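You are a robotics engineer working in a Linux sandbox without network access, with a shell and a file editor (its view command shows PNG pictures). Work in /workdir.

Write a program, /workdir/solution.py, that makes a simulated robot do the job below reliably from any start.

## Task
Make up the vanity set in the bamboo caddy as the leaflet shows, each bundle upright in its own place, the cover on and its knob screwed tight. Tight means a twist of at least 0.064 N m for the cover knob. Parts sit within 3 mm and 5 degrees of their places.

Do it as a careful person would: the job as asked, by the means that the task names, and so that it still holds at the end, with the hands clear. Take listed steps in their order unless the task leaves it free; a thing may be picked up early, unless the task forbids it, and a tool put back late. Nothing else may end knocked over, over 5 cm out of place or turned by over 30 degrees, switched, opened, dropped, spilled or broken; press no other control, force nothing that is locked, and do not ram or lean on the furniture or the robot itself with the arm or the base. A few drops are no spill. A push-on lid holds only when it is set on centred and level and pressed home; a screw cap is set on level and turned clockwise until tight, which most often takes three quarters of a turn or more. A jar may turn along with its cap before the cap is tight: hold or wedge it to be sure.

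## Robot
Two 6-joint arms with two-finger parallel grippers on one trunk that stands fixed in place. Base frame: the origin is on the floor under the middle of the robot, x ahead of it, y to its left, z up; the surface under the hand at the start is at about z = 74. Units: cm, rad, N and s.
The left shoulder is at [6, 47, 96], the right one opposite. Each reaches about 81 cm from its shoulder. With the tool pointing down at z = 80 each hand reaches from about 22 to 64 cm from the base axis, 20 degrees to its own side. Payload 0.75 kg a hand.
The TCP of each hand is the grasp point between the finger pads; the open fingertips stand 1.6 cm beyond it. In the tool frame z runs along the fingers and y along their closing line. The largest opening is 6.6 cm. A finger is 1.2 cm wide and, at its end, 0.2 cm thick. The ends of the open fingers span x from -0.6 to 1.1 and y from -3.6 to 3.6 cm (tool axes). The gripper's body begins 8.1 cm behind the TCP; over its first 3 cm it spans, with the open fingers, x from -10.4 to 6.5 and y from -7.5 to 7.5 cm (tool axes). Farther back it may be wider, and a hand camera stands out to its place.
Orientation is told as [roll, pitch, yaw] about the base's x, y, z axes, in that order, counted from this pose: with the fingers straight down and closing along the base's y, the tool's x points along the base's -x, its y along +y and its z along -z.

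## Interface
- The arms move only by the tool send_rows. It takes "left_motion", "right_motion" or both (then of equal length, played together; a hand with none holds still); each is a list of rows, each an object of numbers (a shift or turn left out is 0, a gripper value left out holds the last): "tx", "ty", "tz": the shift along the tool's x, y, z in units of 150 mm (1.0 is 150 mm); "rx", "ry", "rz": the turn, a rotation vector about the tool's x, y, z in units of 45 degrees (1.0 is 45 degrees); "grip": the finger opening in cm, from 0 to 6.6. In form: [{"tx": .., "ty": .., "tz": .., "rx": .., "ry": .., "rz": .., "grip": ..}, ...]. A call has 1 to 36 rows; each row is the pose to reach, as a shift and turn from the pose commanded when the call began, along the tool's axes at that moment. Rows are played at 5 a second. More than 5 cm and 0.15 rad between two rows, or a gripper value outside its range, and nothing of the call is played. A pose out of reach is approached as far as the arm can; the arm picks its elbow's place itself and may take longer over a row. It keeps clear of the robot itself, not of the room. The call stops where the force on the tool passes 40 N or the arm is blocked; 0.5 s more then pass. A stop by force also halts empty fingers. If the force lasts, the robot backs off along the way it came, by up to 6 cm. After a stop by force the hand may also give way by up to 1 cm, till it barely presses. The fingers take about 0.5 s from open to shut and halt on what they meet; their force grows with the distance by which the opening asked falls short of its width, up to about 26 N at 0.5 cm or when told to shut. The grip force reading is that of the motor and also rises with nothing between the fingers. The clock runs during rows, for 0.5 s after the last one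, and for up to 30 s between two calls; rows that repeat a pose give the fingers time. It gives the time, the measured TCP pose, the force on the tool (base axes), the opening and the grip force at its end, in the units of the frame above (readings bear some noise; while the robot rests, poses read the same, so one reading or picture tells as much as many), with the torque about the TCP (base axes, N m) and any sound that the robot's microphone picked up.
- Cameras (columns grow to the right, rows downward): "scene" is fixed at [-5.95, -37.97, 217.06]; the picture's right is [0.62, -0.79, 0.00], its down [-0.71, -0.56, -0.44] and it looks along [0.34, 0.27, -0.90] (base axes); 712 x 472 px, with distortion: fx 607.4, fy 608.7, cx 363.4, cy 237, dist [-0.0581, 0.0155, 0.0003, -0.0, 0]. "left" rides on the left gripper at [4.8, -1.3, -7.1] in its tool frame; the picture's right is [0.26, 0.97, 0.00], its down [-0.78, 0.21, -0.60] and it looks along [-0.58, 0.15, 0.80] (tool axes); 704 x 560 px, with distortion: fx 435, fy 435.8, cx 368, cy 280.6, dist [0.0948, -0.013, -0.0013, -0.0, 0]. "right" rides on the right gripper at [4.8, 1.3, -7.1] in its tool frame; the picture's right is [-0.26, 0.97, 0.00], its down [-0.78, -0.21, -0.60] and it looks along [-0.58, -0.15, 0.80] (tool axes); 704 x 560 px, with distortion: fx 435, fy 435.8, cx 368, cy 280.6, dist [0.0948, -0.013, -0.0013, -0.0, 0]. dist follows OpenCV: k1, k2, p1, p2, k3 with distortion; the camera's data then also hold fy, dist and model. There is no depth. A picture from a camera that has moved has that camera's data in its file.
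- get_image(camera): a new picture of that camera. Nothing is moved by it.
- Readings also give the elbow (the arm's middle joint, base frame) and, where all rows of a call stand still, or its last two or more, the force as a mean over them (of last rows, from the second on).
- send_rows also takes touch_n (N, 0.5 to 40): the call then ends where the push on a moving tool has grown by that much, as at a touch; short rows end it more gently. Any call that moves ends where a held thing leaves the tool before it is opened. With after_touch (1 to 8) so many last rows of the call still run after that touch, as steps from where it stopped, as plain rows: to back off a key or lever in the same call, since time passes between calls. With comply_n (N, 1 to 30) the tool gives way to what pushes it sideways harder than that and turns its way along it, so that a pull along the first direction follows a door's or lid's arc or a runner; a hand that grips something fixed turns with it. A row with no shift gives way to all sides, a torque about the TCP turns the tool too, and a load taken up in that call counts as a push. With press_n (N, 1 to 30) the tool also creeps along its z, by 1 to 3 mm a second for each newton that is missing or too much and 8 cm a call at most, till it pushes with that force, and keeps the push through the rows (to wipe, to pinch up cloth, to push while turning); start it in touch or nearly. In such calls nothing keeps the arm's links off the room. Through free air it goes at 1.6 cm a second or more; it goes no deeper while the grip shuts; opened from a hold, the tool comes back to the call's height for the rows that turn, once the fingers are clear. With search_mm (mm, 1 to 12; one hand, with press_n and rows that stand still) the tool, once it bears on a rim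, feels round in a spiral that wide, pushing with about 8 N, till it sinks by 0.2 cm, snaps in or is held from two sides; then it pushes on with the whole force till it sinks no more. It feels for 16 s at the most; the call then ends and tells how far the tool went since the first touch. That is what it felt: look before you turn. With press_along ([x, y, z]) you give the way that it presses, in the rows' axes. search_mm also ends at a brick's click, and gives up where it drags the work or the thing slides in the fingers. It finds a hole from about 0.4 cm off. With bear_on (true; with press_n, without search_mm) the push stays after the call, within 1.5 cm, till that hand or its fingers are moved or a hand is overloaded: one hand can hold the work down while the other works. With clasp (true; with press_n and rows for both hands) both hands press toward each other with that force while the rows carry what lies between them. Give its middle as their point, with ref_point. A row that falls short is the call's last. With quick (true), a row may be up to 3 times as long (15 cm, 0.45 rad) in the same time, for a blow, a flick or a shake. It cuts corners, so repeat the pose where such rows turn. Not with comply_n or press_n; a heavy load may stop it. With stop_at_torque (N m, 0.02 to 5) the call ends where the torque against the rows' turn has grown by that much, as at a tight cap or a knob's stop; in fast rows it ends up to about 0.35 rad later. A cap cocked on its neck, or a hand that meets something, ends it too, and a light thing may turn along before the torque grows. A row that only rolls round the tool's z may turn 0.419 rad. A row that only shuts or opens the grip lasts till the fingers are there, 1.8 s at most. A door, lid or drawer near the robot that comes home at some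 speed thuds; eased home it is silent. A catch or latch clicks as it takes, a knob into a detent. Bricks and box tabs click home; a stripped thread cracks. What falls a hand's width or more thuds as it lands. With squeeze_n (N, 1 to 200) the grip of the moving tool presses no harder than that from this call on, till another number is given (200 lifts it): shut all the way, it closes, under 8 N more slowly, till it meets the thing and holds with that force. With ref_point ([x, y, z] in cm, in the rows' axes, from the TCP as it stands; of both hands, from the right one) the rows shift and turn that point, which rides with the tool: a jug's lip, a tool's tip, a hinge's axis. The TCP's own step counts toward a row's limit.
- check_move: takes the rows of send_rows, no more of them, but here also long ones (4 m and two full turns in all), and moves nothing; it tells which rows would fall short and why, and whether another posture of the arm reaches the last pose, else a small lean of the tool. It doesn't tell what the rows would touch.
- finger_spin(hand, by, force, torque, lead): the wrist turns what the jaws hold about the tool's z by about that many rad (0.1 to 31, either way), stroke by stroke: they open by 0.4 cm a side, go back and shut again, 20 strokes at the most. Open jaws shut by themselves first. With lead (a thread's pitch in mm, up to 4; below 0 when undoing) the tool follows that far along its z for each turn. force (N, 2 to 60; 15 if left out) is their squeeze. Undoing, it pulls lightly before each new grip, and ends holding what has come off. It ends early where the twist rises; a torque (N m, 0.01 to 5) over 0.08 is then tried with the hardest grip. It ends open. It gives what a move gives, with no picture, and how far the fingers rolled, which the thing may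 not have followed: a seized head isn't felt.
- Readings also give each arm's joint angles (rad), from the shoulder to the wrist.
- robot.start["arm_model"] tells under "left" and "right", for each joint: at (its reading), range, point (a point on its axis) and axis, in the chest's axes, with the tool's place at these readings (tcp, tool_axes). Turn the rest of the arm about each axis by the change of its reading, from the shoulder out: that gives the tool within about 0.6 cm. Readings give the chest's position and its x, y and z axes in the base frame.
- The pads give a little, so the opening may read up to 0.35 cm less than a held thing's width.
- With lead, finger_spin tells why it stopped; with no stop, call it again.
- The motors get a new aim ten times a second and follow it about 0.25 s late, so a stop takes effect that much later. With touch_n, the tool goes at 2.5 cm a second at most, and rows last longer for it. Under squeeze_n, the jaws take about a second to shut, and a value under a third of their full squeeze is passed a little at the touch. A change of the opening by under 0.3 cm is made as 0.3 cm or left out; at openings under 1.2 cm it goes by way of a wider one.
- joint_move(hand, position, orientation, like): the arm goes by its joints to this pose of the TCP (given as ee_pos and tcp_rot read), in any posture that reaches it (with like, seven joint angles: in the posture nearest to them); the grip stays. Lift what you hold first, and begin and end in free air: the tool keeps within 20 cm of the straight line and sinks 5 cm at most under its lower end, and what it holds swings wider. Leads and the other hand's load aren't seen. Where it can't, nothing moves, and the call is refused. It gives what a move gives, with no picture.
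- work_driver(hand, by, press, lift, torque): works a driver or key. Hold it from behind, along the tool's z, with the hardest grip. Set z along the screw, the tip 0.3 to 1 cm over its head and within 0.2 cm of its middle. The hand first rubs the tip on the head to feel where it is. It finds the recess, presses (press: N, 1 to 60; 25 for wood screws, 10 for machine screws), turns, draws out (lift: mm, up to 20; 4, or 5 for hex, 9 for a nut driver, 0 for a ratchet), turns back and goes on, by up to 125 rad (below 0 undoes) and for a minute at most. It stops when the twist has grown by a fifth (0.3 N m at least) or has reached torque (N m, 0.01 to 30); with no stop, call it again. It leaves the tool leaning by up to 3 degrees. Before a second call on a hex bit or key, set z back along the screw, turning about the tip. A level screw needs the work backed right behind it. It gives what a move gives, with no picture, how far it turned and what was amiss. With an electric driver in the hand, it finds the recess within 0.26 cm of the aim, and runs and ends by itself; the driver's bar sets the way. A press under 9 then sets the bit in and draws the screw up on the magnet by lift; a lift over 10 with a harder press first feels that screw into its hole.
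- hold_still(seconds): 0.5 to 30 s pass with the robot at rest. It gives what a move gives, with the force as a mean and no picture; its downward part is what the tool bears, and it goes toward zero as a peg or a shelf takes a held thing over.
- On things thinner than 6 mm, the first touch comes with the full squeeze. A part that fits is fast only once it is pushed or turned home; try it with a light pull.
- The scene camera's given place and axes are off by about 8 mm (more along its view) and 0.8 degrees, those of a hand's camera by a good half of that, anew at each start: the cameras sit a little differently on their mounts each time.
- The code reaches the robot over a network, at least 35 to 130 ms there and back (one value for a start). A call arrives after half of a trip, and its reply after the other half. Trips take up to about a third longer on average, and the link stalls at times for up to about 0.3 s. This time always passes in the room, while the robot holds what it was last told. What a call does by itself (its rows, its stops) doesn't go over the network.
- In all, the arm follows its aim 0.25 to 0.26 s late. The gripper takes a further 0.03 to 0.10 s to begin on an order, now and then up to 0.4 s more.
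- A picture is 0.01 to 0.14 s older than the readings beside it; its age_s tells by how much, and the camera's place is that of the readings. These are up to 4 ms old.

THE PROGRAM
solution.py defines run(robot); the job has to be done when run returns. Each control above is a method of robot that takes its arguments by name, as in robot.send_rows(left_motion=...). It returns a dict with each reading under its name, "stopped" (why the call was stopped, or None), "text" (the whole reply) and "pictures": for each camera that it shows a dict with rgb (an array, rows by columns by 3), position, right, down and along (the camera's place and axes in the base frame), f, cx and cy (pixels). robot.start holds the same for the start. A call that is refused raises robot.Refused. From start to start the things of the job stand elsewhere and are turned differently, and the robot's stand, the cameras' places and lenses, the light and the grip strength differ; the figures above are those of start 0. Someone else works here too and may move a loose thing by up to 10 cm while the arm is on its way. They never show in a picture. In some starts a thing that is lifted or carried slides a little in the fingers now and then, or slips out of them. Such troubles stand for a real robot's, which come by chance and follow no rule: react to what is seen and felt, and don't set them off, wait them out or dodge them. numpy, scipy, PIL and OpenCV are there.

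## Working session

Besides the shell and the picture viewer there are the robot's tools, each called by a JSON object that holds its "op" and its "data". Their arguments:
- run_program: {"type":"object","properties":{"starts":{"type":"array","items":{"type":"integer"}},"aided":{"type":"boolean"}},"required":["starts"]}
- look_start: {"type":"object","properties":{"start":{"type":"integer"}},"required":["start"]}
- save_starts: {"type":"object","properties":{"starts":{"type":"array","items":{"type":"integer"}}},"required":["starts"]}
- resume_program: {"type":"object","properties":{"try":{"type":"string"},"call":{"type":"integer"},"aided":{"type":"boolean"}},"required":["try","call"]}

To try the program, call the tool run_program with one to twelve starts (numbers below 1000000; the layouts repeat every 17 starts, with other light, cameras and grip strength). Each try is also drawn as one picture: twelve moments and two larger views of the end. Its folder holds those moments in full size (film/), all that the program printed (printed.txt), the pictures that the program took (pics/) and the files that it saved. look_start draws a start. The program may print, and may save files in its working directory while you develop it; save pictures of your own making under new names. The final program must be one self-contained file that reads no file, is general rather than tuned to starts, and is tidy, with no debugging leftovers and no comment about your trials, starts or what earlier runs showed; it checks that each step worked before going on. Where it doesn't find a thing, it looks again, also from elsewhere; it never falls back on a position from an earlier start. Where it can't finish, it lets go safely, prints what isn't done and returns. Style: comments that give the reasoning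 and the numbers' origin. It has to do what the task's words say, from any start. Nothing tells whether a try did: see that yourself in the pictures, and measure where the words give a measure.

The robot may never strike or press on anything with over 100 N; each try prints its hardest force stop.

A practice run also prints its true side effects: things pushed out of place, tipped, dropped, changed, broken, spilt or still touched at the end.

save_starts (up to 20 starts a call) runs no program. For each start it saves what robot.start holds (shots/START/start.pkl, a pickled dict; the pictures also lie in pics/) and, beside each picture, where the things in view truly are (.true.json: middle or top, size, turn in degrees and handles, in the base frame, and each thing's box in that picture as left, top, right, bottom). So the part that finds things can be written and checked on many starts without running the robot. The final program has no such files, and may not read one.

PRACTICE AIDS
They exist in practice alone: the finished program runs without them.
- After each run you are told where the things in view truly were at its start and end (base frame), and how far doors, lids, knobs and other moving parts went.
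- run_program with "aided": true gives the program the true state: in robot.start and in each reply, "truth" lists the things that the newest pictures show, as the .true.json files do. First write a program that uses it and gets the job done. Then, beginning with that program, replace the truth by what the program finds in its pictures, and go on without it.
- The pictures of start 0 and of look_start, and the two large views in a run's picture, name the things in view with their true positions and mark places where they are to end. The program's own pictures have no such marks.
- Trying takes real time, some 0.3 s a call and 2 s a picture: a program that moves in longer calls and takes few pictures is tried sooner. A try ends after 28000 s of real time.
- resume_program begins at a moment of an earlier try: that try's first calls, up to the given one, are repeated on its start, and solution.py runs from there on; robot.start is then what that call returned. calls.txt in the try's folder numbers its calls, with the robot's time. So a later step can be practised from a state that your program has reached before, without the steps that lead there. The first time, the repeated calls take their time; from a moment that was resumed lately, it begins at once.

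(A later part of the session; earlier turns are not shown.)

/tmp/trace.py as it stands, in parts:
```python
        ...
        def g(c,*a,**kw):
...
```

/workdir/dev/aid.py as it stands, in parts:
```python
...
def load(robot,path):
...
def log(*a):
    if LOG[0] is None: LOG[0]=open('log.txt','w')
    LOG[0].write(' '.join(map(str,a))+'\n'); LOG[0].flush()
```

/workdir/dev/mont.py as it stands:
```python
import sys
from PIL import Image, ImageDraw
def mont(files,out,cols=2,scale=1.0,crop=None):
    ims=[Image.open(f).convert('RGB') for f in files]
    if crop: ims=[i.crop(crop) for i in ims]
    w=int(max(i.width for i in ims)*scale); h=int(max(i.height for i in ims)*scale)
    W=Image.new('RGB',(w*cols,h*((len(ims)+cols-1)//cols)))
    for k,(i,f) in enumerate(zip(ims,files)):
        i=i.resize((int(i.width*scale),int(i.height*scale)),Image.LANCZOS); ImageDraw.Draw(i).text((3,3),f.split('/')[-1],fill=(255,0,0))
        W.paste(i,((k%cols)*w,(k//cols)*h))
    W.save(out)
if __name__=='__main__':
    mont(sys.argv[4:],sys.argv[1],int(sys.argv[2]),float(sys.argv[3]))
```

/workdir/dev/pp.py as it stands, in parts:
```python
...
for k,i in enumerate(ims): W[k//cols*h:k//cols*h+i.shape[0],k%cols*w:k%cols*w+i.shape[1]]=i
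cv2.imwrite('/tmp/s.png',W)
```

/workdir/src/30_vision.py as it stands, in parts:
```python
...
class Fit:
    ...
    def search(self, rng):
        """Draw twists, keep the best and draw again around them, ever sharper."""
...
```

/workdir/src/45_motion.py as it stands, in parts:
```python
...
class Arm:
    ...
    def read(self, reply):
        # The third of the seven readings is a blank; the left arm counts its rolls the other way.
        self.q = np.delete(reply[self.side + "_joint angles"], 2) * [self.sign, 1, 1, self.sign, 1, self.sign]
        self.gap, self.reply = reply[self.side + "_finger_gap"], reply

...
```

```bash
cd /workdir && cat src/45_motion.py; sed -n '/^def post_lookout/,$p' src/60_survey.py | head -30
```

```text
def strides(path):
    """How far the tool goes between postures; a row may be 5 cm or 0.15 rad, so a radian counts 36 cm."""
    tools = chain(path)[:, -1]
    moves = twist_between(tools[:-1], tools[1:])
    return np.maximum(length(moves[:, :3]), 36 * length(moves[:, 3:]))


class Arm:
    """Moves one arm by joint paths, with the joints' friction made up for."""

    # N m for a radian between command and reading, from pushing on the mat.
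    STIFFNESS = np.array([43.0, 265.0, 227.0, 10.0, 37.0, 10.0])

    def __init__(self, robot, side):
        self.robot, self.side = robot, side
        self.sign = 1 if side == "right" else -1
        self.shoulder = pose((6, -47 * self.sign, 96))
        self.park = self.rest(np.array(robot.start["pictures"]["scene"]["position"]))
        self.friction, self.model, self.load = Friction(), None, None
        self.read(robot.start)
        self.command, self.adrift = self.q.copy(), False

    def rest(self, eye):
        """A folded posture. It turns away from the table if it would hide over a tenth of it from the scene camera."""
        rays = unit(np.array(list(product(range(25, 71, 5), range(-40, 41, 5), [MAT_HEIGHT]))) - eye)
        waists = self.sign * np.array([0.22, -0.25, -0.7])
        postures = [np.array([waist, -0.43, 2.1, 0, 1.48, waist]) for waist in waists]
        return min(postures, key=lambda q: max(np.mean(trace(self.screens(q), eye, rays)[-1] >= 0), 0.1))

    def screens(self, q):
        """[(shape, pose)] of the limbs and the hand in the base frame, as the readings tell them."""
        frames = self.shoulder @ chain(q)
        return [(LIMB, frames[1]), (LIMB, frames[2]), (hand_shape(OPEN), frames[5])]

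    def read(self, reply):
        # The third of the seven readings is a blank; the left arm counts its rolls the other way.
        self.q = np.delete(reply[self.side + "_joint angles"], 2) * [self.sign, 1, 1, self.sign, 1, self.sign]
        self.gap, self.reply = reply[self.side + "_finger_gap"], reply

    @property
    def tool(self):
        return self.model.tool(self.q)

    @property
    def parked(self):
        return length(self.q - self.park) < 0.2

    def send(self, commands, grip=None, **options):
        """Play joint commands as rows, each told from the pose commanded before the call."""
        commands = np.vstack([self.command, commands])
        commands = np.vstack([np.linspace(a, b, int(way / 4.5) + 2)[1:]
                              for a, b, way in zip(commands, commands[1:], strides(commands))])
        for part in np.array_split(commands, -(-len(commands) // 36)):
            steps = twist_between(chain(self.command)[-1], chain(part)[:, -1]) / np.repeat([15, np.pi / 4], 3)
            rows = [dict(zip(("tx", "ty", "tz", "rx", "ry", "rz"), map(float, step))) for step in steps]
            if grip is not None:
                rows = [dict(row, grip=float(grip)) for row in rows]
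            try:
                self.read(self.robot.send_rows(**{self.side + "_motion": rows}, **options))
            except self.robot.Refused as refusal:
                raise Trouble(f"a move was refused: {refusal}") from refusal
            self.command = part[-1]
            if self.reply["stopped"]:
                # The robot now takes the measured pose for its command, so the lag counts from here.
                self.command, self.friction = self.q.copy(), Friction()
                raise Trouble(self.reply["stopped"])
            if "out of reach" in self.reply["text"]:
                # The command now stands where the row fell short, which is not told.
                self.command, self.adrift = self.q - self.friction.lag(self.q, 0), True
                raise Trouble(f"the {self.side} arm fell short")

    def anchor(self):
        """Give the command as a pose in the base frame, so that it is known exactly again."""
        tool = self.shoulder @ chain(self.command)[-1]
        orientation = Rotation.from_matrix(tool[:3, :3] @ FINGERS_DOWN).as_euler("xyz").tolist()
        with suppress(self.robot.Refused):
            self.read(self.robot.joint_move(hand=self.side, position=tool[:3, 3].tolist(), orientation=orientation,
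                                            like=self.reply[self.side + "_joint angles"]))
            self.adrift, self.friction = False, Friction()

    def follow(self, path, step=3.5, grip=None, free=True, **options):
        """Go along a dense joint path, step cm a row at most, easing in and out. Free moves teach about friction."""
        path = np.vstack([self.q, path])
        way = np.r_[0, np.cumsum(strides(path) + 1e-9)]
        count = int(np.ceil(way[-1] / step)) + (3 if way[-1] > 0.7 else 1)
        speeds = np.minimum(1, np.minimum(np.arange(1, count + 1), np.arange(count, 0, -1)) ** 1.5 / 5)
        marks = way[-1] * np.cumsum(speeds) / speeds.sum()
        rows = np.array([np.interp(marks, way, joint) for joint in path.T]).T
        dragged, command, direction, commands = self.q, self.command, np.zeros(6), []
        for row in rows:
            # A joint keeps its command until it has to move by more than the readings' error.
            moving = np.abs(row - dragged) > np.where(direction * (row - dragged) > 0, 0, 0.001)
            direction = np.where(moving, np.sign(row - dragged), direction)
            dragged = np.where(moving, row, dragged)
            command = np.where(moving, row - self.friction.lag(row, direction), command)
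            commands.append(command)
        self.send(commands + [command] * (1 + (way[-1] > 3)), grip, **options)
        if free and direction.any():
            self.friction.learn(self.q, direction, self.q - command, length(self.q - path[0]))

    def straight(self, target, start=None):
        """The joint path on which the tool goes straight to a pose."""
        start = self.tool if start is None else start
        twist = twist_between(start, target)
        count = int(length(twist[:3]) / 0.5 + length(twist[3:]) / 0.05) + 2
        return self.model.angles(between(start, target, np.linspace(0, 1, count)))

    def line(self, target, step=1.5, **options):
        path = self.straight(target)
        if not within_range(path, 0.16).all():
            raise Trouble(f"the {self.side} arm does not reach")
        self.follow(path, step, **options)

    def aim(self, target, point=PAD, within=0.1, tries=5):
        """Bring a point of the tool over its place in the target pose, to within so many cm.

        Each move lands about 0.7 mm off at random, so it is made again until one is good.
        """
        for _ in range(tries):
            miss = carry(self.tool, point) - carry(target, point)
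            askew = length(twist_between(self.tool, target)[3:])
            if length(miss[:2]) < within and abs(miss[2]) < 0.17 and askew < 0.02:
                return True
            self.line(target, 1.0)
        return False

    def press(self, force, shifts=((0, 0, 0),)):
        """Push down with a force (N) from where the tool is, by the joints' springs, through some shifts."""
        slopes = adjoint(pose(-carry(self.tool, PAD))) @ joint_twists(self.model.frames(self.q))
        spring = -force * slopes[Z] / 100 / self.STIFFNESS
        path = self.model.angles(shifted(self.tool, np.array(shifts, float)))
        self.send(np.vstack([path, path[-1]]) + spring - self.friction.lag(self.q, np.tanh(spring / 0.002)))

    def relax(self):
        """Take out of the joints what spring their friction would not hold."""
        self.send([np.clip(self.command, *(self.q - self.friction.lag(self.q, 0.7 * side) for side in SIDES))])

    def grip(self, gap, squeeze=200):
        self.send([self.command] * 3, gap, squeeze_n=squeeze)
        for _ in range(4):
            before = self.gap
            if abs(before - gap) < 0.1:
                break
            self.send([self.command] * 2)
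            if abs(self.gap - before) < 0.02:
                break

    def mount(self):
        """The camera's pose on the tool, as the robot tells it."""
        start = self.robot.start
        axes = Rotation.from_euler("xyz", start[self.side + "_tcp_rot"]).as_matrix() @ FINGERS_DOWN
        return inverse(pose(start[self.side + "_ee_pos"], axes)) @ Picture(start["pictures"][self.side]).told_pose
def post_lookout(cell, thing, end):
    """Bring the free hand's camera to where it sees a held part from the side, all the way down to its end.

    The holding hand's own camera cannot tell a part that has slid from one that has swung.
    """
    holder, arm = thing.holder, cell.other(thing.holder)
    target = (thing.now()[:3, 3] + end[:3, 3]) / 2
    q, merit = viewpoints(cell, arm, target, 26)
    eyes = (arm.model.tool(q) @ arm.model.mount)[:, :3, 3]
    sights = unit(target - eyes)
    merit += 1.5 * length(np.cross(sights, unit(target - (holder.tool @ holder.model.mount)[:3, 3]))) + sights[:, 2]
    merit += np.minimum(np.abs(sights @ holder.tool[:3, 1]), 0.5)  # a swing in the grip shows along its axis
    points = thing.skin()[::5]
    for i in np.argsort(-merit)[:80]:
        for place in (thing.now(), end):
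            rays = carry(place, points) - eyes[i]
            screens = cell.scenery(thing)[2:] + [(hand_shape(holder.gap), place @ inverse(thing.held))]
            merit[i] += np.mean(trace(screens, eyes[i], unit(rays))[0] > length(rays))
    cell.lookout = arm if go_to_best(cell, arm, q, merit, OPEN) else None


def seat_camera(cell, views):
    """Find the fingers' outlines, which tell where the camera sits on the hand.

    One view can take a finger's ridge for its outline, so each view's answer is tried in all.
    """
    model = views[0].arm.model

    def fits(mount, spread):
        return [Fit(view.picture, view.camera, finger_shape(view.gap), view.camera @ inverse(mount),
```

```bash
cd /workdir && cat > dev/crops.py <<'E'
"""crops.py RUN x,y,z size cols numbers..."""
import sys,json,glob,cv2,numpy as np
run=sys.argv[1]; p=np.array(sys.argv[2].split(','),float); S=float(sys.argv[3]); cols=int(sys.argv[4]); ims=[]; W=1400//cols
for n in sys.argv[5:]:
    f=glob.glob(f'/workdir/runs/{run}/pics/{int(n):03d}_*.png')[0]; j=json.load(open(f[:-3]+'json')); im=cv2.imread(f)
    d=p-j['position']; z=d@j['along']; u=j['cx']+j['f']*(d@j['right'])/z; v=j['cy']+j['f']*(d@j['down'])/z; k=W/(S*j['f']/z)
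    M=np.array([[-k,0,W/2+k*u],[0,-k,W/2+k*v]]); c=cv2.warpAffine((255*(im/255.)**.7).astype(np.uint8),M,(W,W),flags=cv2.INTER_CUBIC)
    cv2.putText(c,f.split('/')[-1][:5],(3,18),0,.6,(0,0,255),2); ims.append(c)
ims+=[ims[0]*0]*(-len(ims)%cols)
cv2.imwrite('/tmp/s.png',np.vstack([np.hstack(ims[i:i+cols]) for i in range(0,len(ims),cols)]))
E
python3 dev/crops.py 053_start170060 51.2,-3.1,81.5 15 4 61 62 69 70 91 92 102 103 106 107 121 122 125 126 134 135
```

```text
(no output)
```

View /tmp/s.png

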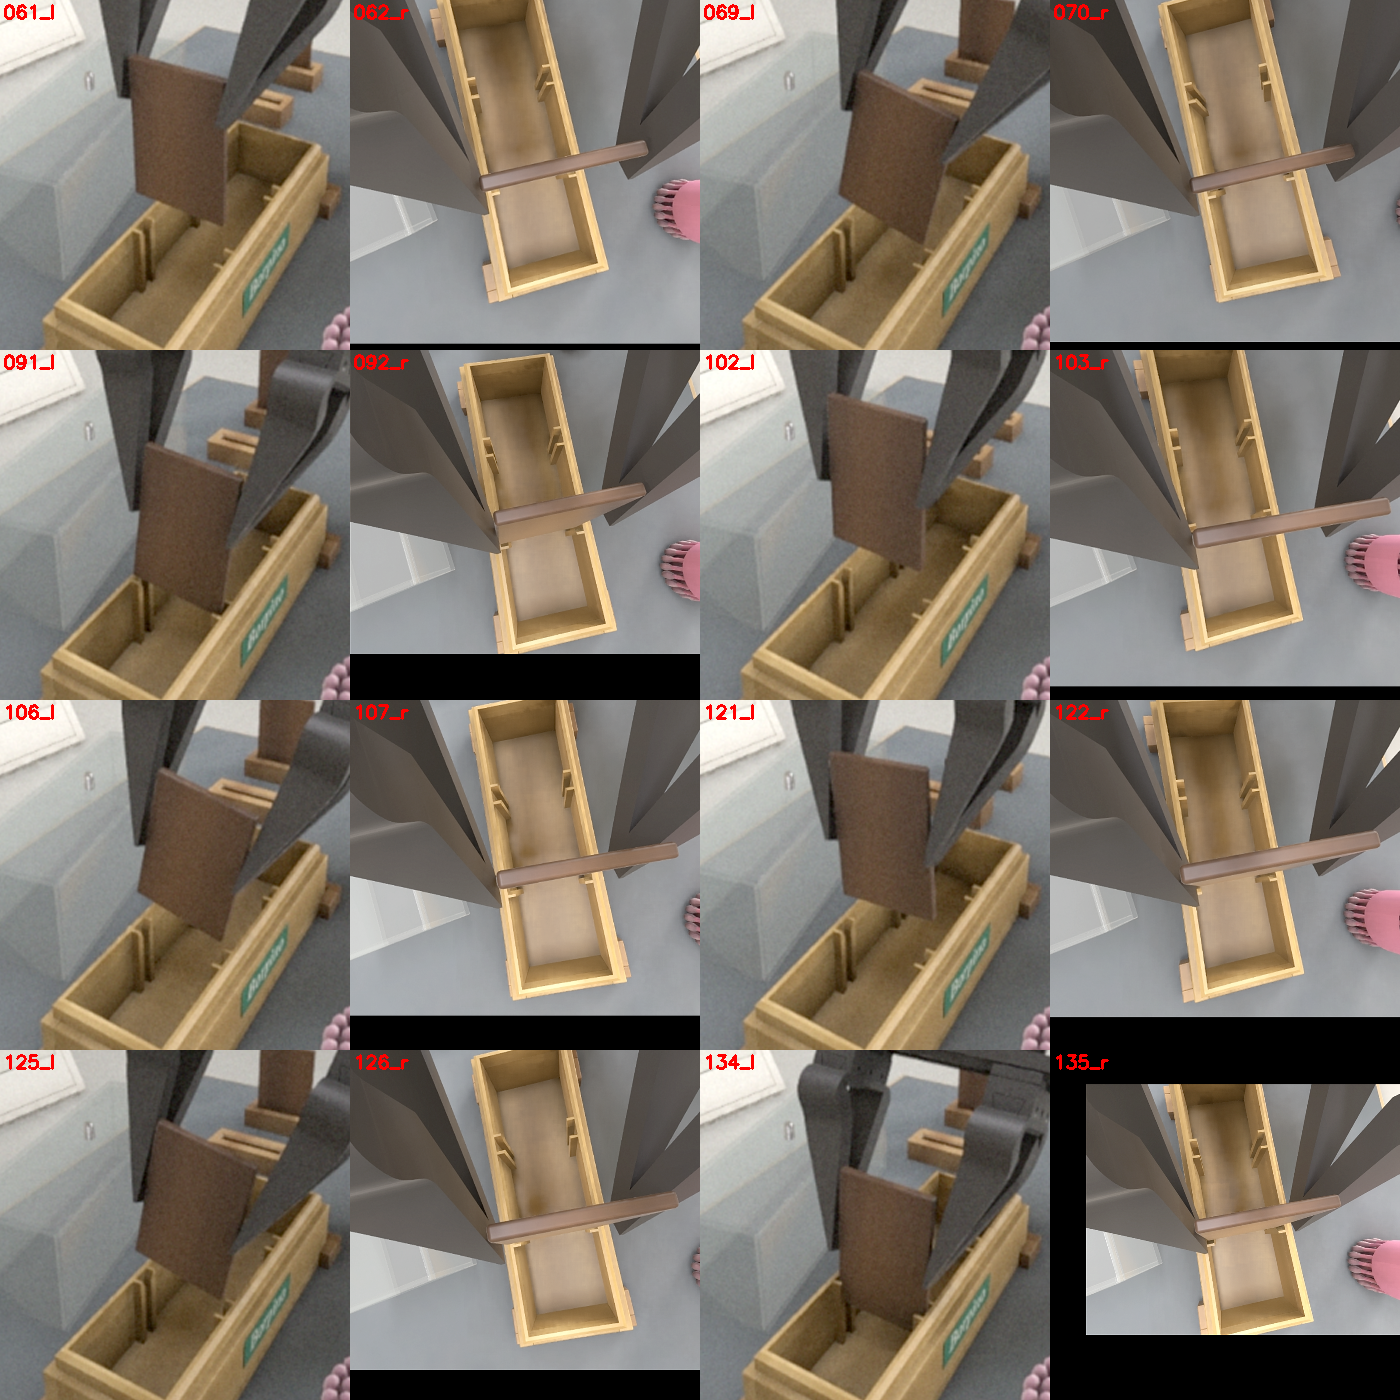

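```bash
cd /workdir && python3 dev/crops.py 053_start170061 49.2,-6.1,81.5 15 5 61 62 65 66 88 89 98 99 103 104 106 107 122 123 132 133 135 136 148 149
```

```text
(no output)
```

View /tmp/s.png

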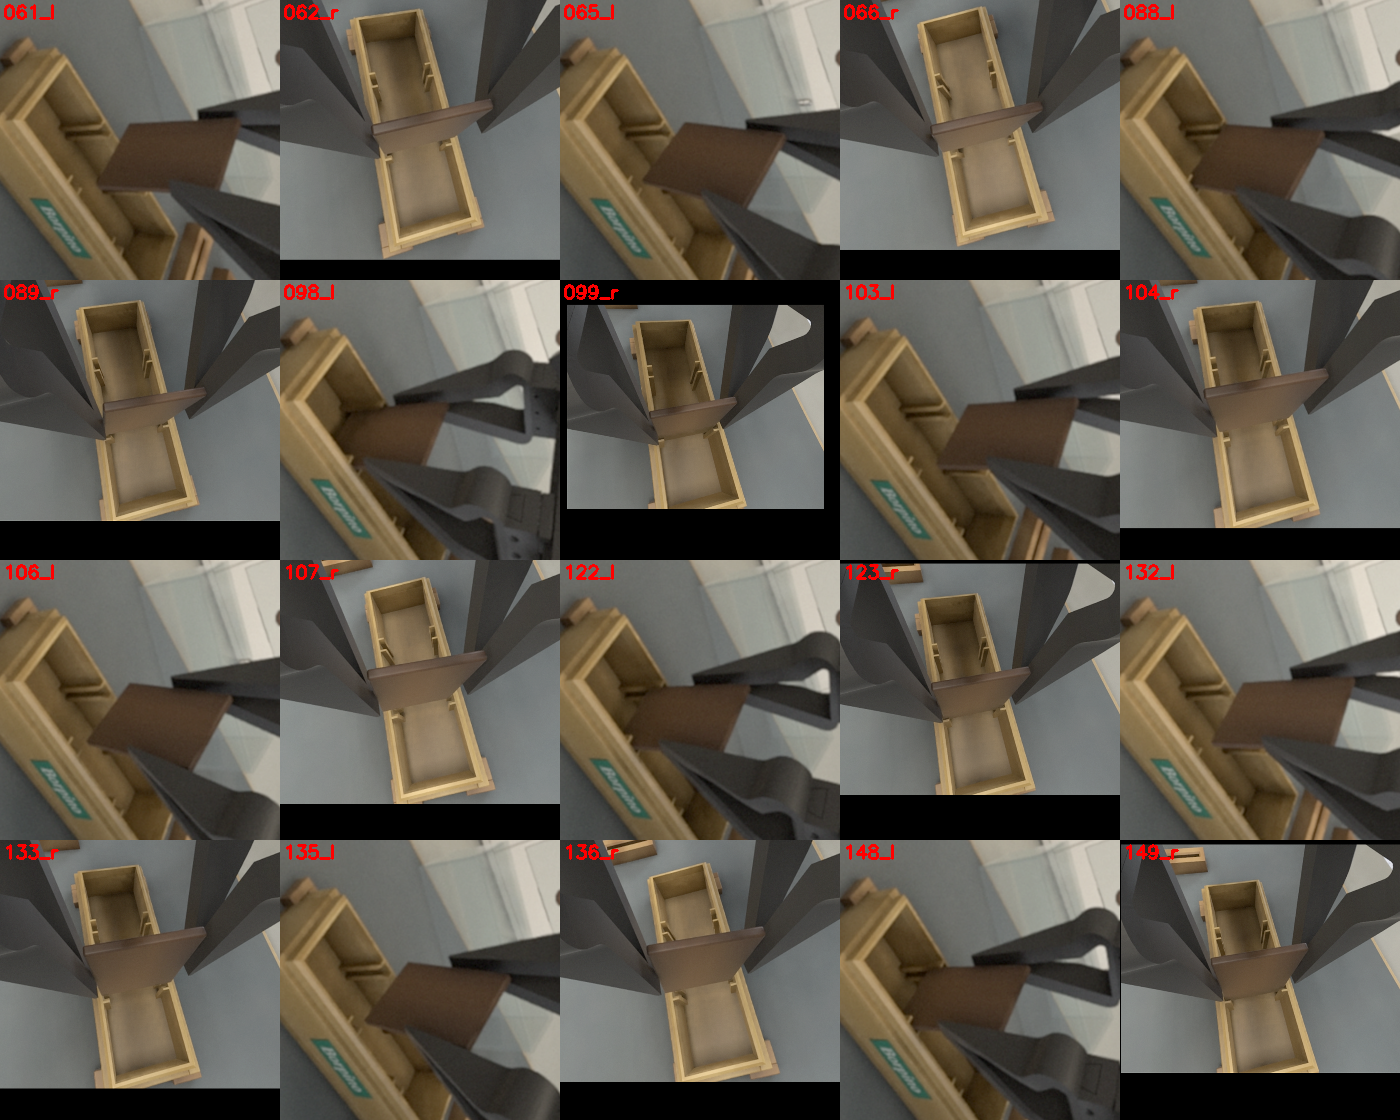

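```bash
cd /workdir && cat > dev/slot2.py <<'E'
import re,glob,sys
import numpy as np
np.set_printoptions(precision=2,suppress=True,linewidth=200)
tot=[]
for f in sorted(sum((glob.glob(f'runs/{p}*/log.txt') for p in sys.argv[1:]),[])):
    for blk in re.split(r'\n(?===)',open(f).read()):
        if not blk.startswith('== insert_divider'): continue
        rows=[]; slide=[]
        for l in blk.splitlines():
            m=re.search(r'#(\d+) (\w) n(\d+) .*F\[(.*?)\].*gap \S+ \[([^\]]*)\] tilt\(([^,]*),([^)]*)\) yaw (\S+)',l)
            if m:
                p=np.array(m[5].split(),float); a=-np.radians(float(m[7]))
                rows.append(dict(k=int(m[1]),arm=m[2],n=int(m[3]),x=abs(p[0])*np.sign(p[0])-2.5*np.sign(p[0])-3.3*np.radians(float(m[6])),near=p[1]-2.15/np.cos(a)+(p[2]-3.98)*np.tan(a),far=p[2]-3.3*np.cos(a)+2.15*np.sin(a),lean=-float(m[7]),yaw=float(m[8]),F=float(m[4].split()[2])))
            m=re.search(r'^v.* ok.* d([\d.]+)/(\d+) \[([^\]]*)\]',l)
            if m and float(m[3].split()[2])<7.3: slide.append(float(m[1]))
        i=[j for j,r in enumerate(rows) if j and rows[j-1]['lean']>9.5 and 5.5<r['lean']<8.6]
        if not i: print(f,'no steer',blk.splitlines()[-1]); continue
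        i=i[0]; r,s=rows[i],rows[i+1]; sw=sum(q['n']==14 for q in rows[i+1:]); sw0=sum(q['n']==14 and q['lean']>9.5 and q['far']<5 for q in rows[2:i])
        tot.append((r['near'],s['near'],r['x'],s['x'],s['yaw'],r['far'],s['far'],sw,sw0,sum(slide)))
        if sw or sw0 or sum(slide)>.45: print(f[5:-8],r['arm'],r['k'],np.array(tot[-1]),'JAM' if '!!' in blk else '')
tot=np.array(tot); print(len(tot)); g=(tot[:,7]==0)&(tot[:,9]<.45); print(g.sum(),tot[g].mean(0),tot[g].std(0),sep='\n')
E
python3 dev/slot2.py 04 05
```

```text
043_start80 r 67 [-2.27 -2.17  0.11 -0.1  -0.6   4.34  4.27  2.    0.    0.  ] JAM
044_start71 r 65 [-2.22 -2.16  0.09 -0.04 -0.2   4.14  3.9   4.    0.    0.  ] JAM
044_start71 r 127 [-2.32 -2.16  0.14  0.13 -0.    4.01  3.55  1.    0.    0.32] 
runs/044_start77/log.txt no steer !! the left divider catches
runs/044_start83/log.txt no steer !! the left divider catches
044_start83 r 121 [-2.24 -2.28  0.17  0.11 -0.1   3.98  3.5   1.    0.    0.11] 
runs/050_start170013/log.txt no steer !! the right divider catches
050_start170014 r 96 [-2.42 -2.36  0.15  0.16 -0.    3.88  3.41  1.    0.    0.11] 
050_start170015 r 64 [-2.42 -2.31 -0.04 -0.33 -0.2   4.24  4.27  2.    0.    0.  ] JAM
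050_start170017 r 61 [-2.27 -2.26  0.13  0.03  0.    4.06  3.81  0.    1.    0.09] 
050_start170025 r 102 [-2.21 -2.05  0.24  0.09 -0.1   3.96  3.86  3.    0.    0.  ] JAM
051_start170028 r 108 [-2.64 -2.52 -0.01 -0.14 -0.    3.94  3.72  0.    2.    1.71] JAM
runs/051_start170029/log.txt no steer !! stopped in row 5 (right hand): the held thing left the tool; the commanded pose is now the measured one
051_start170042 r 89 [-2.18 -2.17  0.26  0.02 -0.1   4.07  3.96  3.    0.    0.  ] JAM
054_start170060 r 55 [-2.18 -2.12  0.27  0.18  0.2   4.02  3.88  4.    0.    0.  ] JAM
101
91
[-2.26 -2.26  0.12  0.1  -0.11  4.01  3.53  0.    0.01  0.11]
[0.06 0.06 0.1  0.1  0.22 0.11 0.11 0.   0.1  0.07]
```

```bash
cd /workdir && ls runs/053_start170054/pics | grep png | sed 's/.png//; s/_left/L/; s/_right/R/; s/_scene/S/' | tr '\n' ' ' | grep -o "29.*35[0-9]L"; python3 dev/crops.py 053_start170054 43.4,1.0,84 28 4 350 351 352 353 358 359 362 363 366 367 375 376
```

```text
29R 031R 034R 037R 039R 042R 044R 050R 052R 062L 063R 068L 069R 082L 083R 086L 087R 092L 093R 097R 099R 110L 111R 117L 118R 131L 132R 136L 137R 141L 142R 146L 148L 158R 159L 165R 166L 170R 171L 179R 180L 182R 183L 187L 189L 200R 201L 205R 206L 212R 213L 227R 228L 232R 233L 241R 242L 247R 248L 255R 256L 258R 259L 262L 265L 274R 275L 282R 283L 286R 287L 296R 297L 300R 301L 304L 307R 311L 313L 321S 323L 325L 327L 329L 331L 336R 339L 341L 350R 351L 352R 353L 358R 359L
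```

View /tmp/s.png

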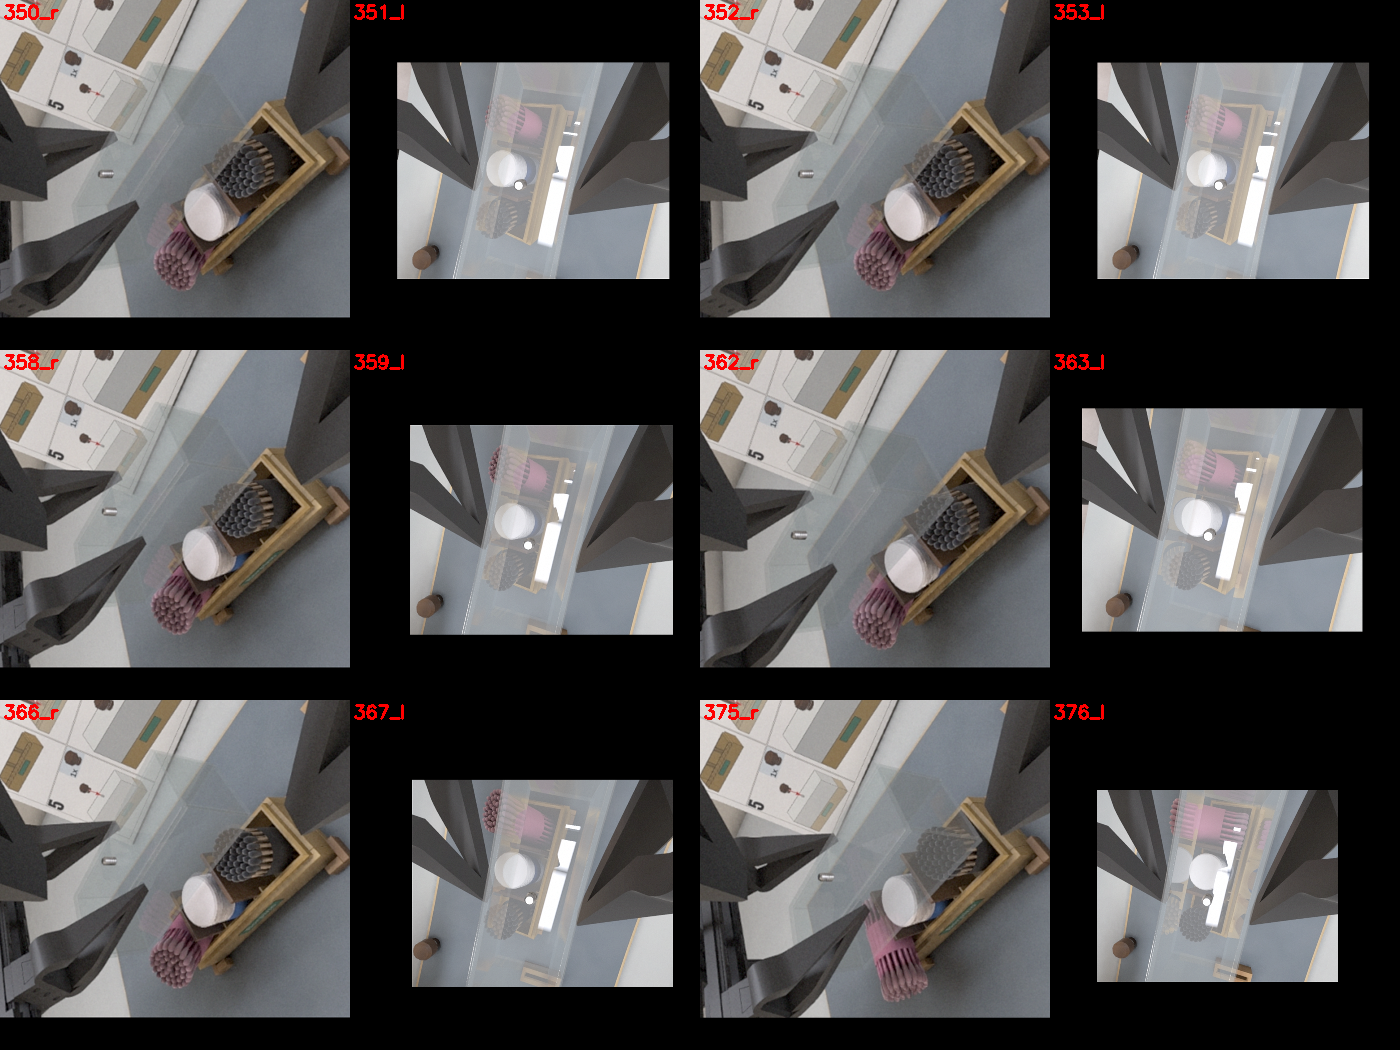

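```bash
cd /workdir && P=runs/053_start170054/pics; python3 dev/mont.py /tmp/s.png 3 0.66 $P/{304_left,307_right,311_left,313_left,321_scene,323_left,331_left,339_left,341_left}.png; for n in 307_right 311_left 313_left 339_left 341_left; do cut -c1-150 $P/$n.json; echo; done; sed -n 280,312p runs/053_start170054/calls.txt | awk '{printf "%s:%s%s ", $1,$2,substr($4,1,1)}'; echo; awk '/== inspect/{f=1} f{print; n++} n>24{exit}' runs/054_start170054/log.txt | cut -c1-190; grep -A1 "locate cover" runs/054_start170054/log.txt
```

```text
{"position": [34.42, -7.2, 99.13], "right": [-0.0339, 0.9707, 0.2379], "down": [0.7807, -0.1229, 0.6128], "along": [0.624, 0.2065, -0.7536], "f": 435.

{"position": [47.18, 7.45, 93.21], "right": [0.9004, 0.2353, 0.3659], "down": [-0.1072, -0.6952, 0.7108], "along": [0.4217, -0.6792, -0.6007], "f": 43

{"position": [48.35, 7.32, 90.56], "right": [0.9016, 0.2333, 0.3643], "down": [-0.108, -0.6941, 0.7117], "along": [0.4189, -0.681, -0.6006], "f": 435.

{"position": [55.98, 6.57, 92.09], "right": [-0.9763, -0.193, 0.0973], "down": [-0.1903, 0.9811, 0.0359], "along": [-0.1024, 0.0166, -0.9946], "f": 43

{"position": [56.09, 5.63, 91.18], "right": [-0.9756, -0.2021, 0.0854], "down": [-0.2006, 0.9794, 0.0255], "along": [-0.0887, 0.0078, -0.9961], "f": 4

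280:499.2s 281:500.2s 282:501.6s 283:504.8s 284:509.8s 285:509.9g 286:513.6s 287:513.7g 288:516.8s 289:516.9g 290:522.0s 291:522.1g 292:525.0s 293:525.1g 294:532.8s 295:532.8g 296:537.7s 297:542.2s 298:546.3s 299:546.4g 300:551.6s 301:556.6s 302:556.7g 303:558.7s 304:558.8g 305:560.7s 306:563.5s 307:565.1s 308:566.1s 309:568.6s 310:571.9s 311:576.0s 312:576.1g 
== inspect  #229 t404
     #230 r n26 q2 2.10 lag[ 13  10   1 -14  -6  17] F[2. 1. 1.] M-0.04 gap 6.60 [ 41.96 -18.17  26.93] 
     #231 l n12 q2 1.55 lag[-3 18 -6 -1  3 -1] F[ 3. -3. -2.] M0.03 gap 6.60 [-8.84 -0.04 15.54] 
     #233 l n28 q2 2.11 lag[  8   4  -3 -12   0  23] F[ 3. -0.  1.] M-0.04 gap 6.60 [-41.69 -13.75  27.07] 
     #234 r n17 q2 1.54 lag[ -3   4  22 -26  -2  16] F[-3. -2. -0.] M-0.02 gap 6.60 [ 7.47 -5.7  16.06] 
v041 #235 pink  ok0 B0.8 T159/0.68 B0.8 T107/0.64 d0.01/0 [-5.04  0.07  4.37] tilt(0.3,-0.1) yaw -0.1 | true [-5.    0.16  4.3 ] tilt 0 yaw -25
v042 #235 pad s ok0 B0.8 T68/0.97 B0.8 T88/0.94 d0.01/0 [-0.12 -0.07  3.94] tilt(-0.5,-0.3) yaw -0.2 | true [-0.1   0.01  4.  ] tilt 0 yaw 68
v043 #235 black ok2 B0.8 T148/0.67 B0.8 T108/0.66 d0.03/0 [ 5.01 -0.02  4.3 ] tilt(-0.1,-0.4) yaw -0.1 | true [5.11 0.03 4.3 ] tilt 0 yaw 11
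== advance  #235 t424
== plan cover #235 t424
  -> left 3.1 w5.8 38u 38u goal
== take cover #235 t424
     #236 r n17 q2 2.10 lag[ 10   2   1 -15  -5   2] F[3. 1. 1.] M0.0 gap 6.60 [ 42.07 -18.26  27.22] 
     #237 l n22 q2 1.08 lag[ 9  4 -8  2 14  6] F[-4.  3.  1.] M-0.07 gap 6.60 [-4.55 10.58  8.62] 
v044 #238 cover ok0 B0.8 T111/0.96 S0.79 d0.13/0 [-0.07 10.46  2.91] tilt(0.1,0.1) yaw -0.2 | true [-0.05 10.52  2.9 ] tilt 0 yaw 0
     #239 l n5 q2 1.07 lag[ 7 -1  3 -7  5  9] F[-4.  3.  2.] M-0.06 gap 6.60 [-3.95 10.47  7.83] 
v045 #240 cover ok0 B0.8 T109/0.99 S0.81 d0.02/0 [-0.06 10.47  2.93] tilt(0.3,0.1) yaw -0.1 | true [-0.05 10.52  2.9 ] tilt 0 yaw 0
     #241 l n5 q2 1.03 lag[ 8  2 -7  2  9  2] F[-3.  2.  2.] M-0.08 gap 6.60 [-3.25 10.63  6.91] 
     #242 l n11 q2 0.86 lag[ 6  1 -6  4 14 -2] F[-6.  4.  1.] M0.0 gap 6.60 [-0.01 10.42  2.83] 
     #243 l n3 q2 0.85 lag[  6   4 -12  10  14  -4] F[-3.  3.  1.] M-0.02 gap 5.75 [-0.02 10.53  2.79] 
     #244 l n2 q2 0.85 lag[  6   4 -12   8  14  -4] F[-3.  3.  1.] M-0.01 gap 5.75 [ 0.01 10.52  2.81] 
     #245 l n7 q2 0.85 lag[ 6 35 -5  5  8  4] F[ 4. -2. -3.] M0.0 gap 5.75 [-0.17 10.5   5.42] tilt(0.8,0.1) yaw -0.2 
== plan cover #245 t446
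  -> left 1.0 w5.8 37u 38u goal
== put cover #245 t446
== locate cover #34 t76
  -> 0.51 [ 0.06 10.45  2.9 ] tilt(-0.0,-0.0) yaw -0.1
```

View /tmp/s.png

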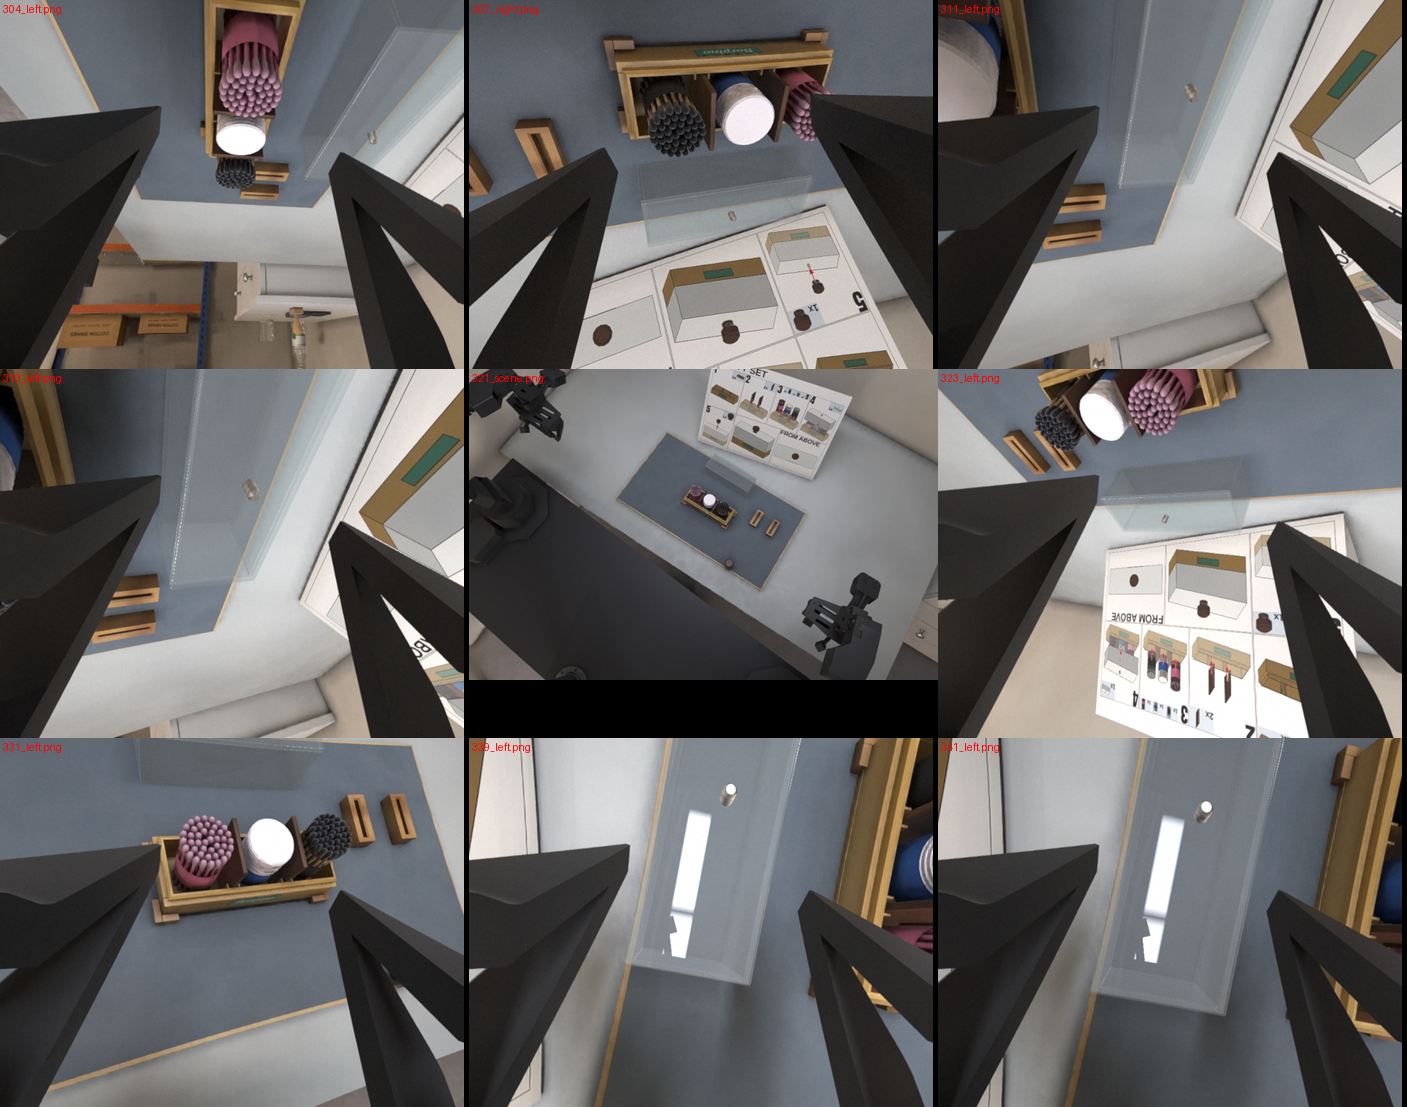

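```bash
cd /workdir && awk '/== put cover/{f=1} f{print; n++} n>6{exit}' runs/054_start170054/log.txt | cut -c1-190; Q=runs/054_start170054/pics; P=runs/053_start170054/pics; for f in $(ls $Q/*left.json | tail -13 | head -7) $P/35[13]_left.json; do echo $f $(cut -c1-150 $f); done; sed -n 312,326p runs/053_start170054/calls.txt | awk '{printf "%s:%s%s ", $1,$2,substr($4,1,1)}'; echo;  sed -n 238,250p runs/054_start170054/calls.txt | awk '{printf "%s:%s%s ", $1,$2,substr($4,1,1)}'; echo; cat > dev/slide.py <<'E'
import re,glob,sys
import numpy as np
out={}
for f in sorted(sum((glob.glob(f'runs/{p}*/log.txt') for p in sys.argv[1:]),[])):
    prev=''
    for blk in re.split(r'\n(?===)',open(f).read()):
        if prev.startswith('== put'):
            a=re.search(r'gap \S+ \[([^\]]*)\] tilt',blk); b=re.search(r'\nv.*true \[(.*)\] tilt (\d+)',blk)
            if a and b:
                d=np.array(b[1].split(),float)-np.array(a[1].split(),float); t=int(b[2]); t=min(t,abs(90-t),180-t)
                if np.linalg.norm(d)>.5 or t>5: print(f[5:-8],blk.split('#')[0],d.round(1),t)
                out[f]=1
        prev=blk
print(len(out))
E
python3 dev/slide.py 04 05
```

```text
== put cover #245 t446
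== seat_cover cover #245 t446
     #246 l n15 q2 1.41 lag[ 4 -4 -6 10  4 -5] F[ 1. -1.  0.] M0.01 gap 5.75 [ 0.01 -0.2  12.24] tilt(0.3,0.2) yaw 0.3 
     #247 r n25 q2 2.03 lag[ -4  10  16 -31  13  21] F[-2. -2.  0.] M-0.07 gap 6.60 [11.82 -8.56 19.57] 
v046 #249 cover ok1 B0.8 T166/0.77 B0.3 T65/0.89 S0.50 S0.32 d0.17/0 [ 0.06 -0.19 12.07] tilt(-0.1,0.0) yaw 0.3 | true [ 0.09 -0.2  12.  ] tilt 0 yaw 1
     #250 l n3 q2 1.40 lag[ -7  -4   4  13   5 -19] F[-3.  3. -0.] M0.08 gap 5.75 [ 0.05 -0.19 11.66] tilt(0.3,0.1) yaw 0.1 
     #251 l n3 q2 1.40 lag[ -8  -2   4  14   5 -19] F[-3.  3.  0.] M0.03 gap 5.75 [ 0.04 -0.2  11.54] tilt(0.3,0.2) yaw 0.1 
runs/054_start170054/pics/259_left.json {"position": [41.98, 3.21, 86.12], "right": [0.9737, 0.2173, -0.0682], "down": [0.1497, -0.3856, 0.9105], "along": [0.1715, -0.8968, -0.4079], "f": 43
runs/054_start170054/pics/262_left.json {"position": [41.83, 7.24, 92.27], "right": [0.9729, 0.22, -0.0708], "down": [0.1544, -0.3906, 0.9075], "along": [0.172, -0.8939, -0.4139], "f": 435.0
runs/054_start170054/pics/265_left.json {"position": [43.05, 16.08, 96.31], "right": [0.9105, -0.3037, 0.2807], "down": [-0.4056, -0.5228, 0.7497], "along": [-0.0809, -0.7966, -0.5992], "f":
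runs/054_start170054/pics/272_left.json {"position": [54.03, 6.76, 91.74], "right": [-0.9732, -0.208, 0.0971], "down": [-0.2065, 0.9781, 0.0248], "along": [-0.1001, 0.0041, -0.995], "f": 435
runs/054_start170054/pics/274_left.json {"position": [53.91, 6.18, 90.88], "right": [-0.9736, -0.2081, 0.0946], "down": [-0.2066, 0.9781, 0.0256], "along": [-0.0978, 0.0054, -0.9952], "f": 4
runs/054_start170054/pics/284_left.json {"position": [43.45, 1.64, 95.26], "right": [-0.9728, -0.2121, 0.0925], "down": [-0.2106, 0.9772, 0.026], "along": [-0.0959, 0.0059, -0.9954], "f": 43
runs/054_start170054/pics/290_left.json {"position": [43.68, 1.79, 90.87], "right": [-0.9741, -0.2054, 0.095], "down": [-0.2032, 0.9786, 0.0323], "along": [-0.0995, 0.0122, -0.9949], "f": 43
runs/053_start170054/pics/351_left.json {"position": [44.36, 1.77, 97.4], "right": [-0.9736, -0.2162, 0.073], "down": [-0.2174, 0.976, -0.0092], "along": [-0.0693, -0.0249, -0.9973], "f": 43
runs/053_start170054/pics/353_left.json {"position": [44.36, 1.77, 97.39], "right": [-0.9736, -0.2162, 0.073], "down": [-0.2174, 0.976, -0.0091], "along": [-0.0693, -0.0248, -0.9973], "f": 4
312:576.1g 313:576.3g 314:576.8g 315:577.0g 316:579.2s 317:580.4s 318:581.6s 319:584.2s 320:584.3g 321:584.5g 322:586.7s 323:588.3s 324:588.4g 325:588.6g 326:590.2s 
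238:434.8g 239:436.6s 240:436.7g 241:438.5s 242:441.3s 243:442.9s 244:443.9s 245:445.9s 246:449.6s 247:455.3s 248:455.4g 249:455.6g 250:457.3s 
043_start72 == insert_bundle pink bundle  [ 0.3  0.  -1.1] 5
043_start76 == seat_cover cover  [ 0.   0.  -2.3] 0
043_start91 == set_down pad stack  [-0.1 -0.  -0.8] 1
044_start101 == insert_bundle black bundle  [ 0.2 -0.1 -0.5] 0
044_start71 == seat_cover cover  [ 0.   0.  -0.8] 1
044_start71 == start_knob knob  [ 0.1  0.  -0.5] 0
044_start73 == insert_bundle pad stack  [0.3 0.1 0.5] 1
044_start83 == insert_bundle pad stack  [ 0.2 -0.1  0.5] 1
044_start86 == insert_bundle black bundle  [-0.   0.  -0.6] 0
048_start170004 == set_down cover  [ 0.5  0.6 -0.5] 2
048_start170004 == seat_cover cover  [-0.   0.  -0.5] 0
050_start170026 == seat_cover cover  [ 0.2  0.1 -0.7] 1
051_start170030 == insert_bundle pink bundle  [ 0.  -0.  -0.5] 0
051_start170030 == insert_bundle pad stack  [-0.2 -0.   0.6] 1
051_start170031 == insert_bundle pink bundle  [-0.1  0.  -0.5] 0
052_start170028 == insert_bundle pad stack  [ 0.2  0.1 -0.4] 2
052_start170028 == seat_cover cover  [ 0.   0.2 -1. ] 0
054_start170060 == insert_divider left divider  [-0.  -0.1 -0.9] 1
054_start170061 == insert_divider left divider  [-0. -0. -1.] 0
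054_start170061 == insert_bundle pink bundle  [ 0.1  0.1 -0.5] 1
50
```

```bash
cd /workdir && cat > solution.py <<'E'
def run(robot):
    print({k: robot.start[k] for k in robot.start if k.startswith("left") and k != "pictures"})
    for camera in ("scene", "left"):
        for t in robot.get_image(camera=camera).get("truth") or []:
            print(camera, t["name"], t["centre"], t["tilt"], t["yaw"])
E
```

```text
(no output)
```

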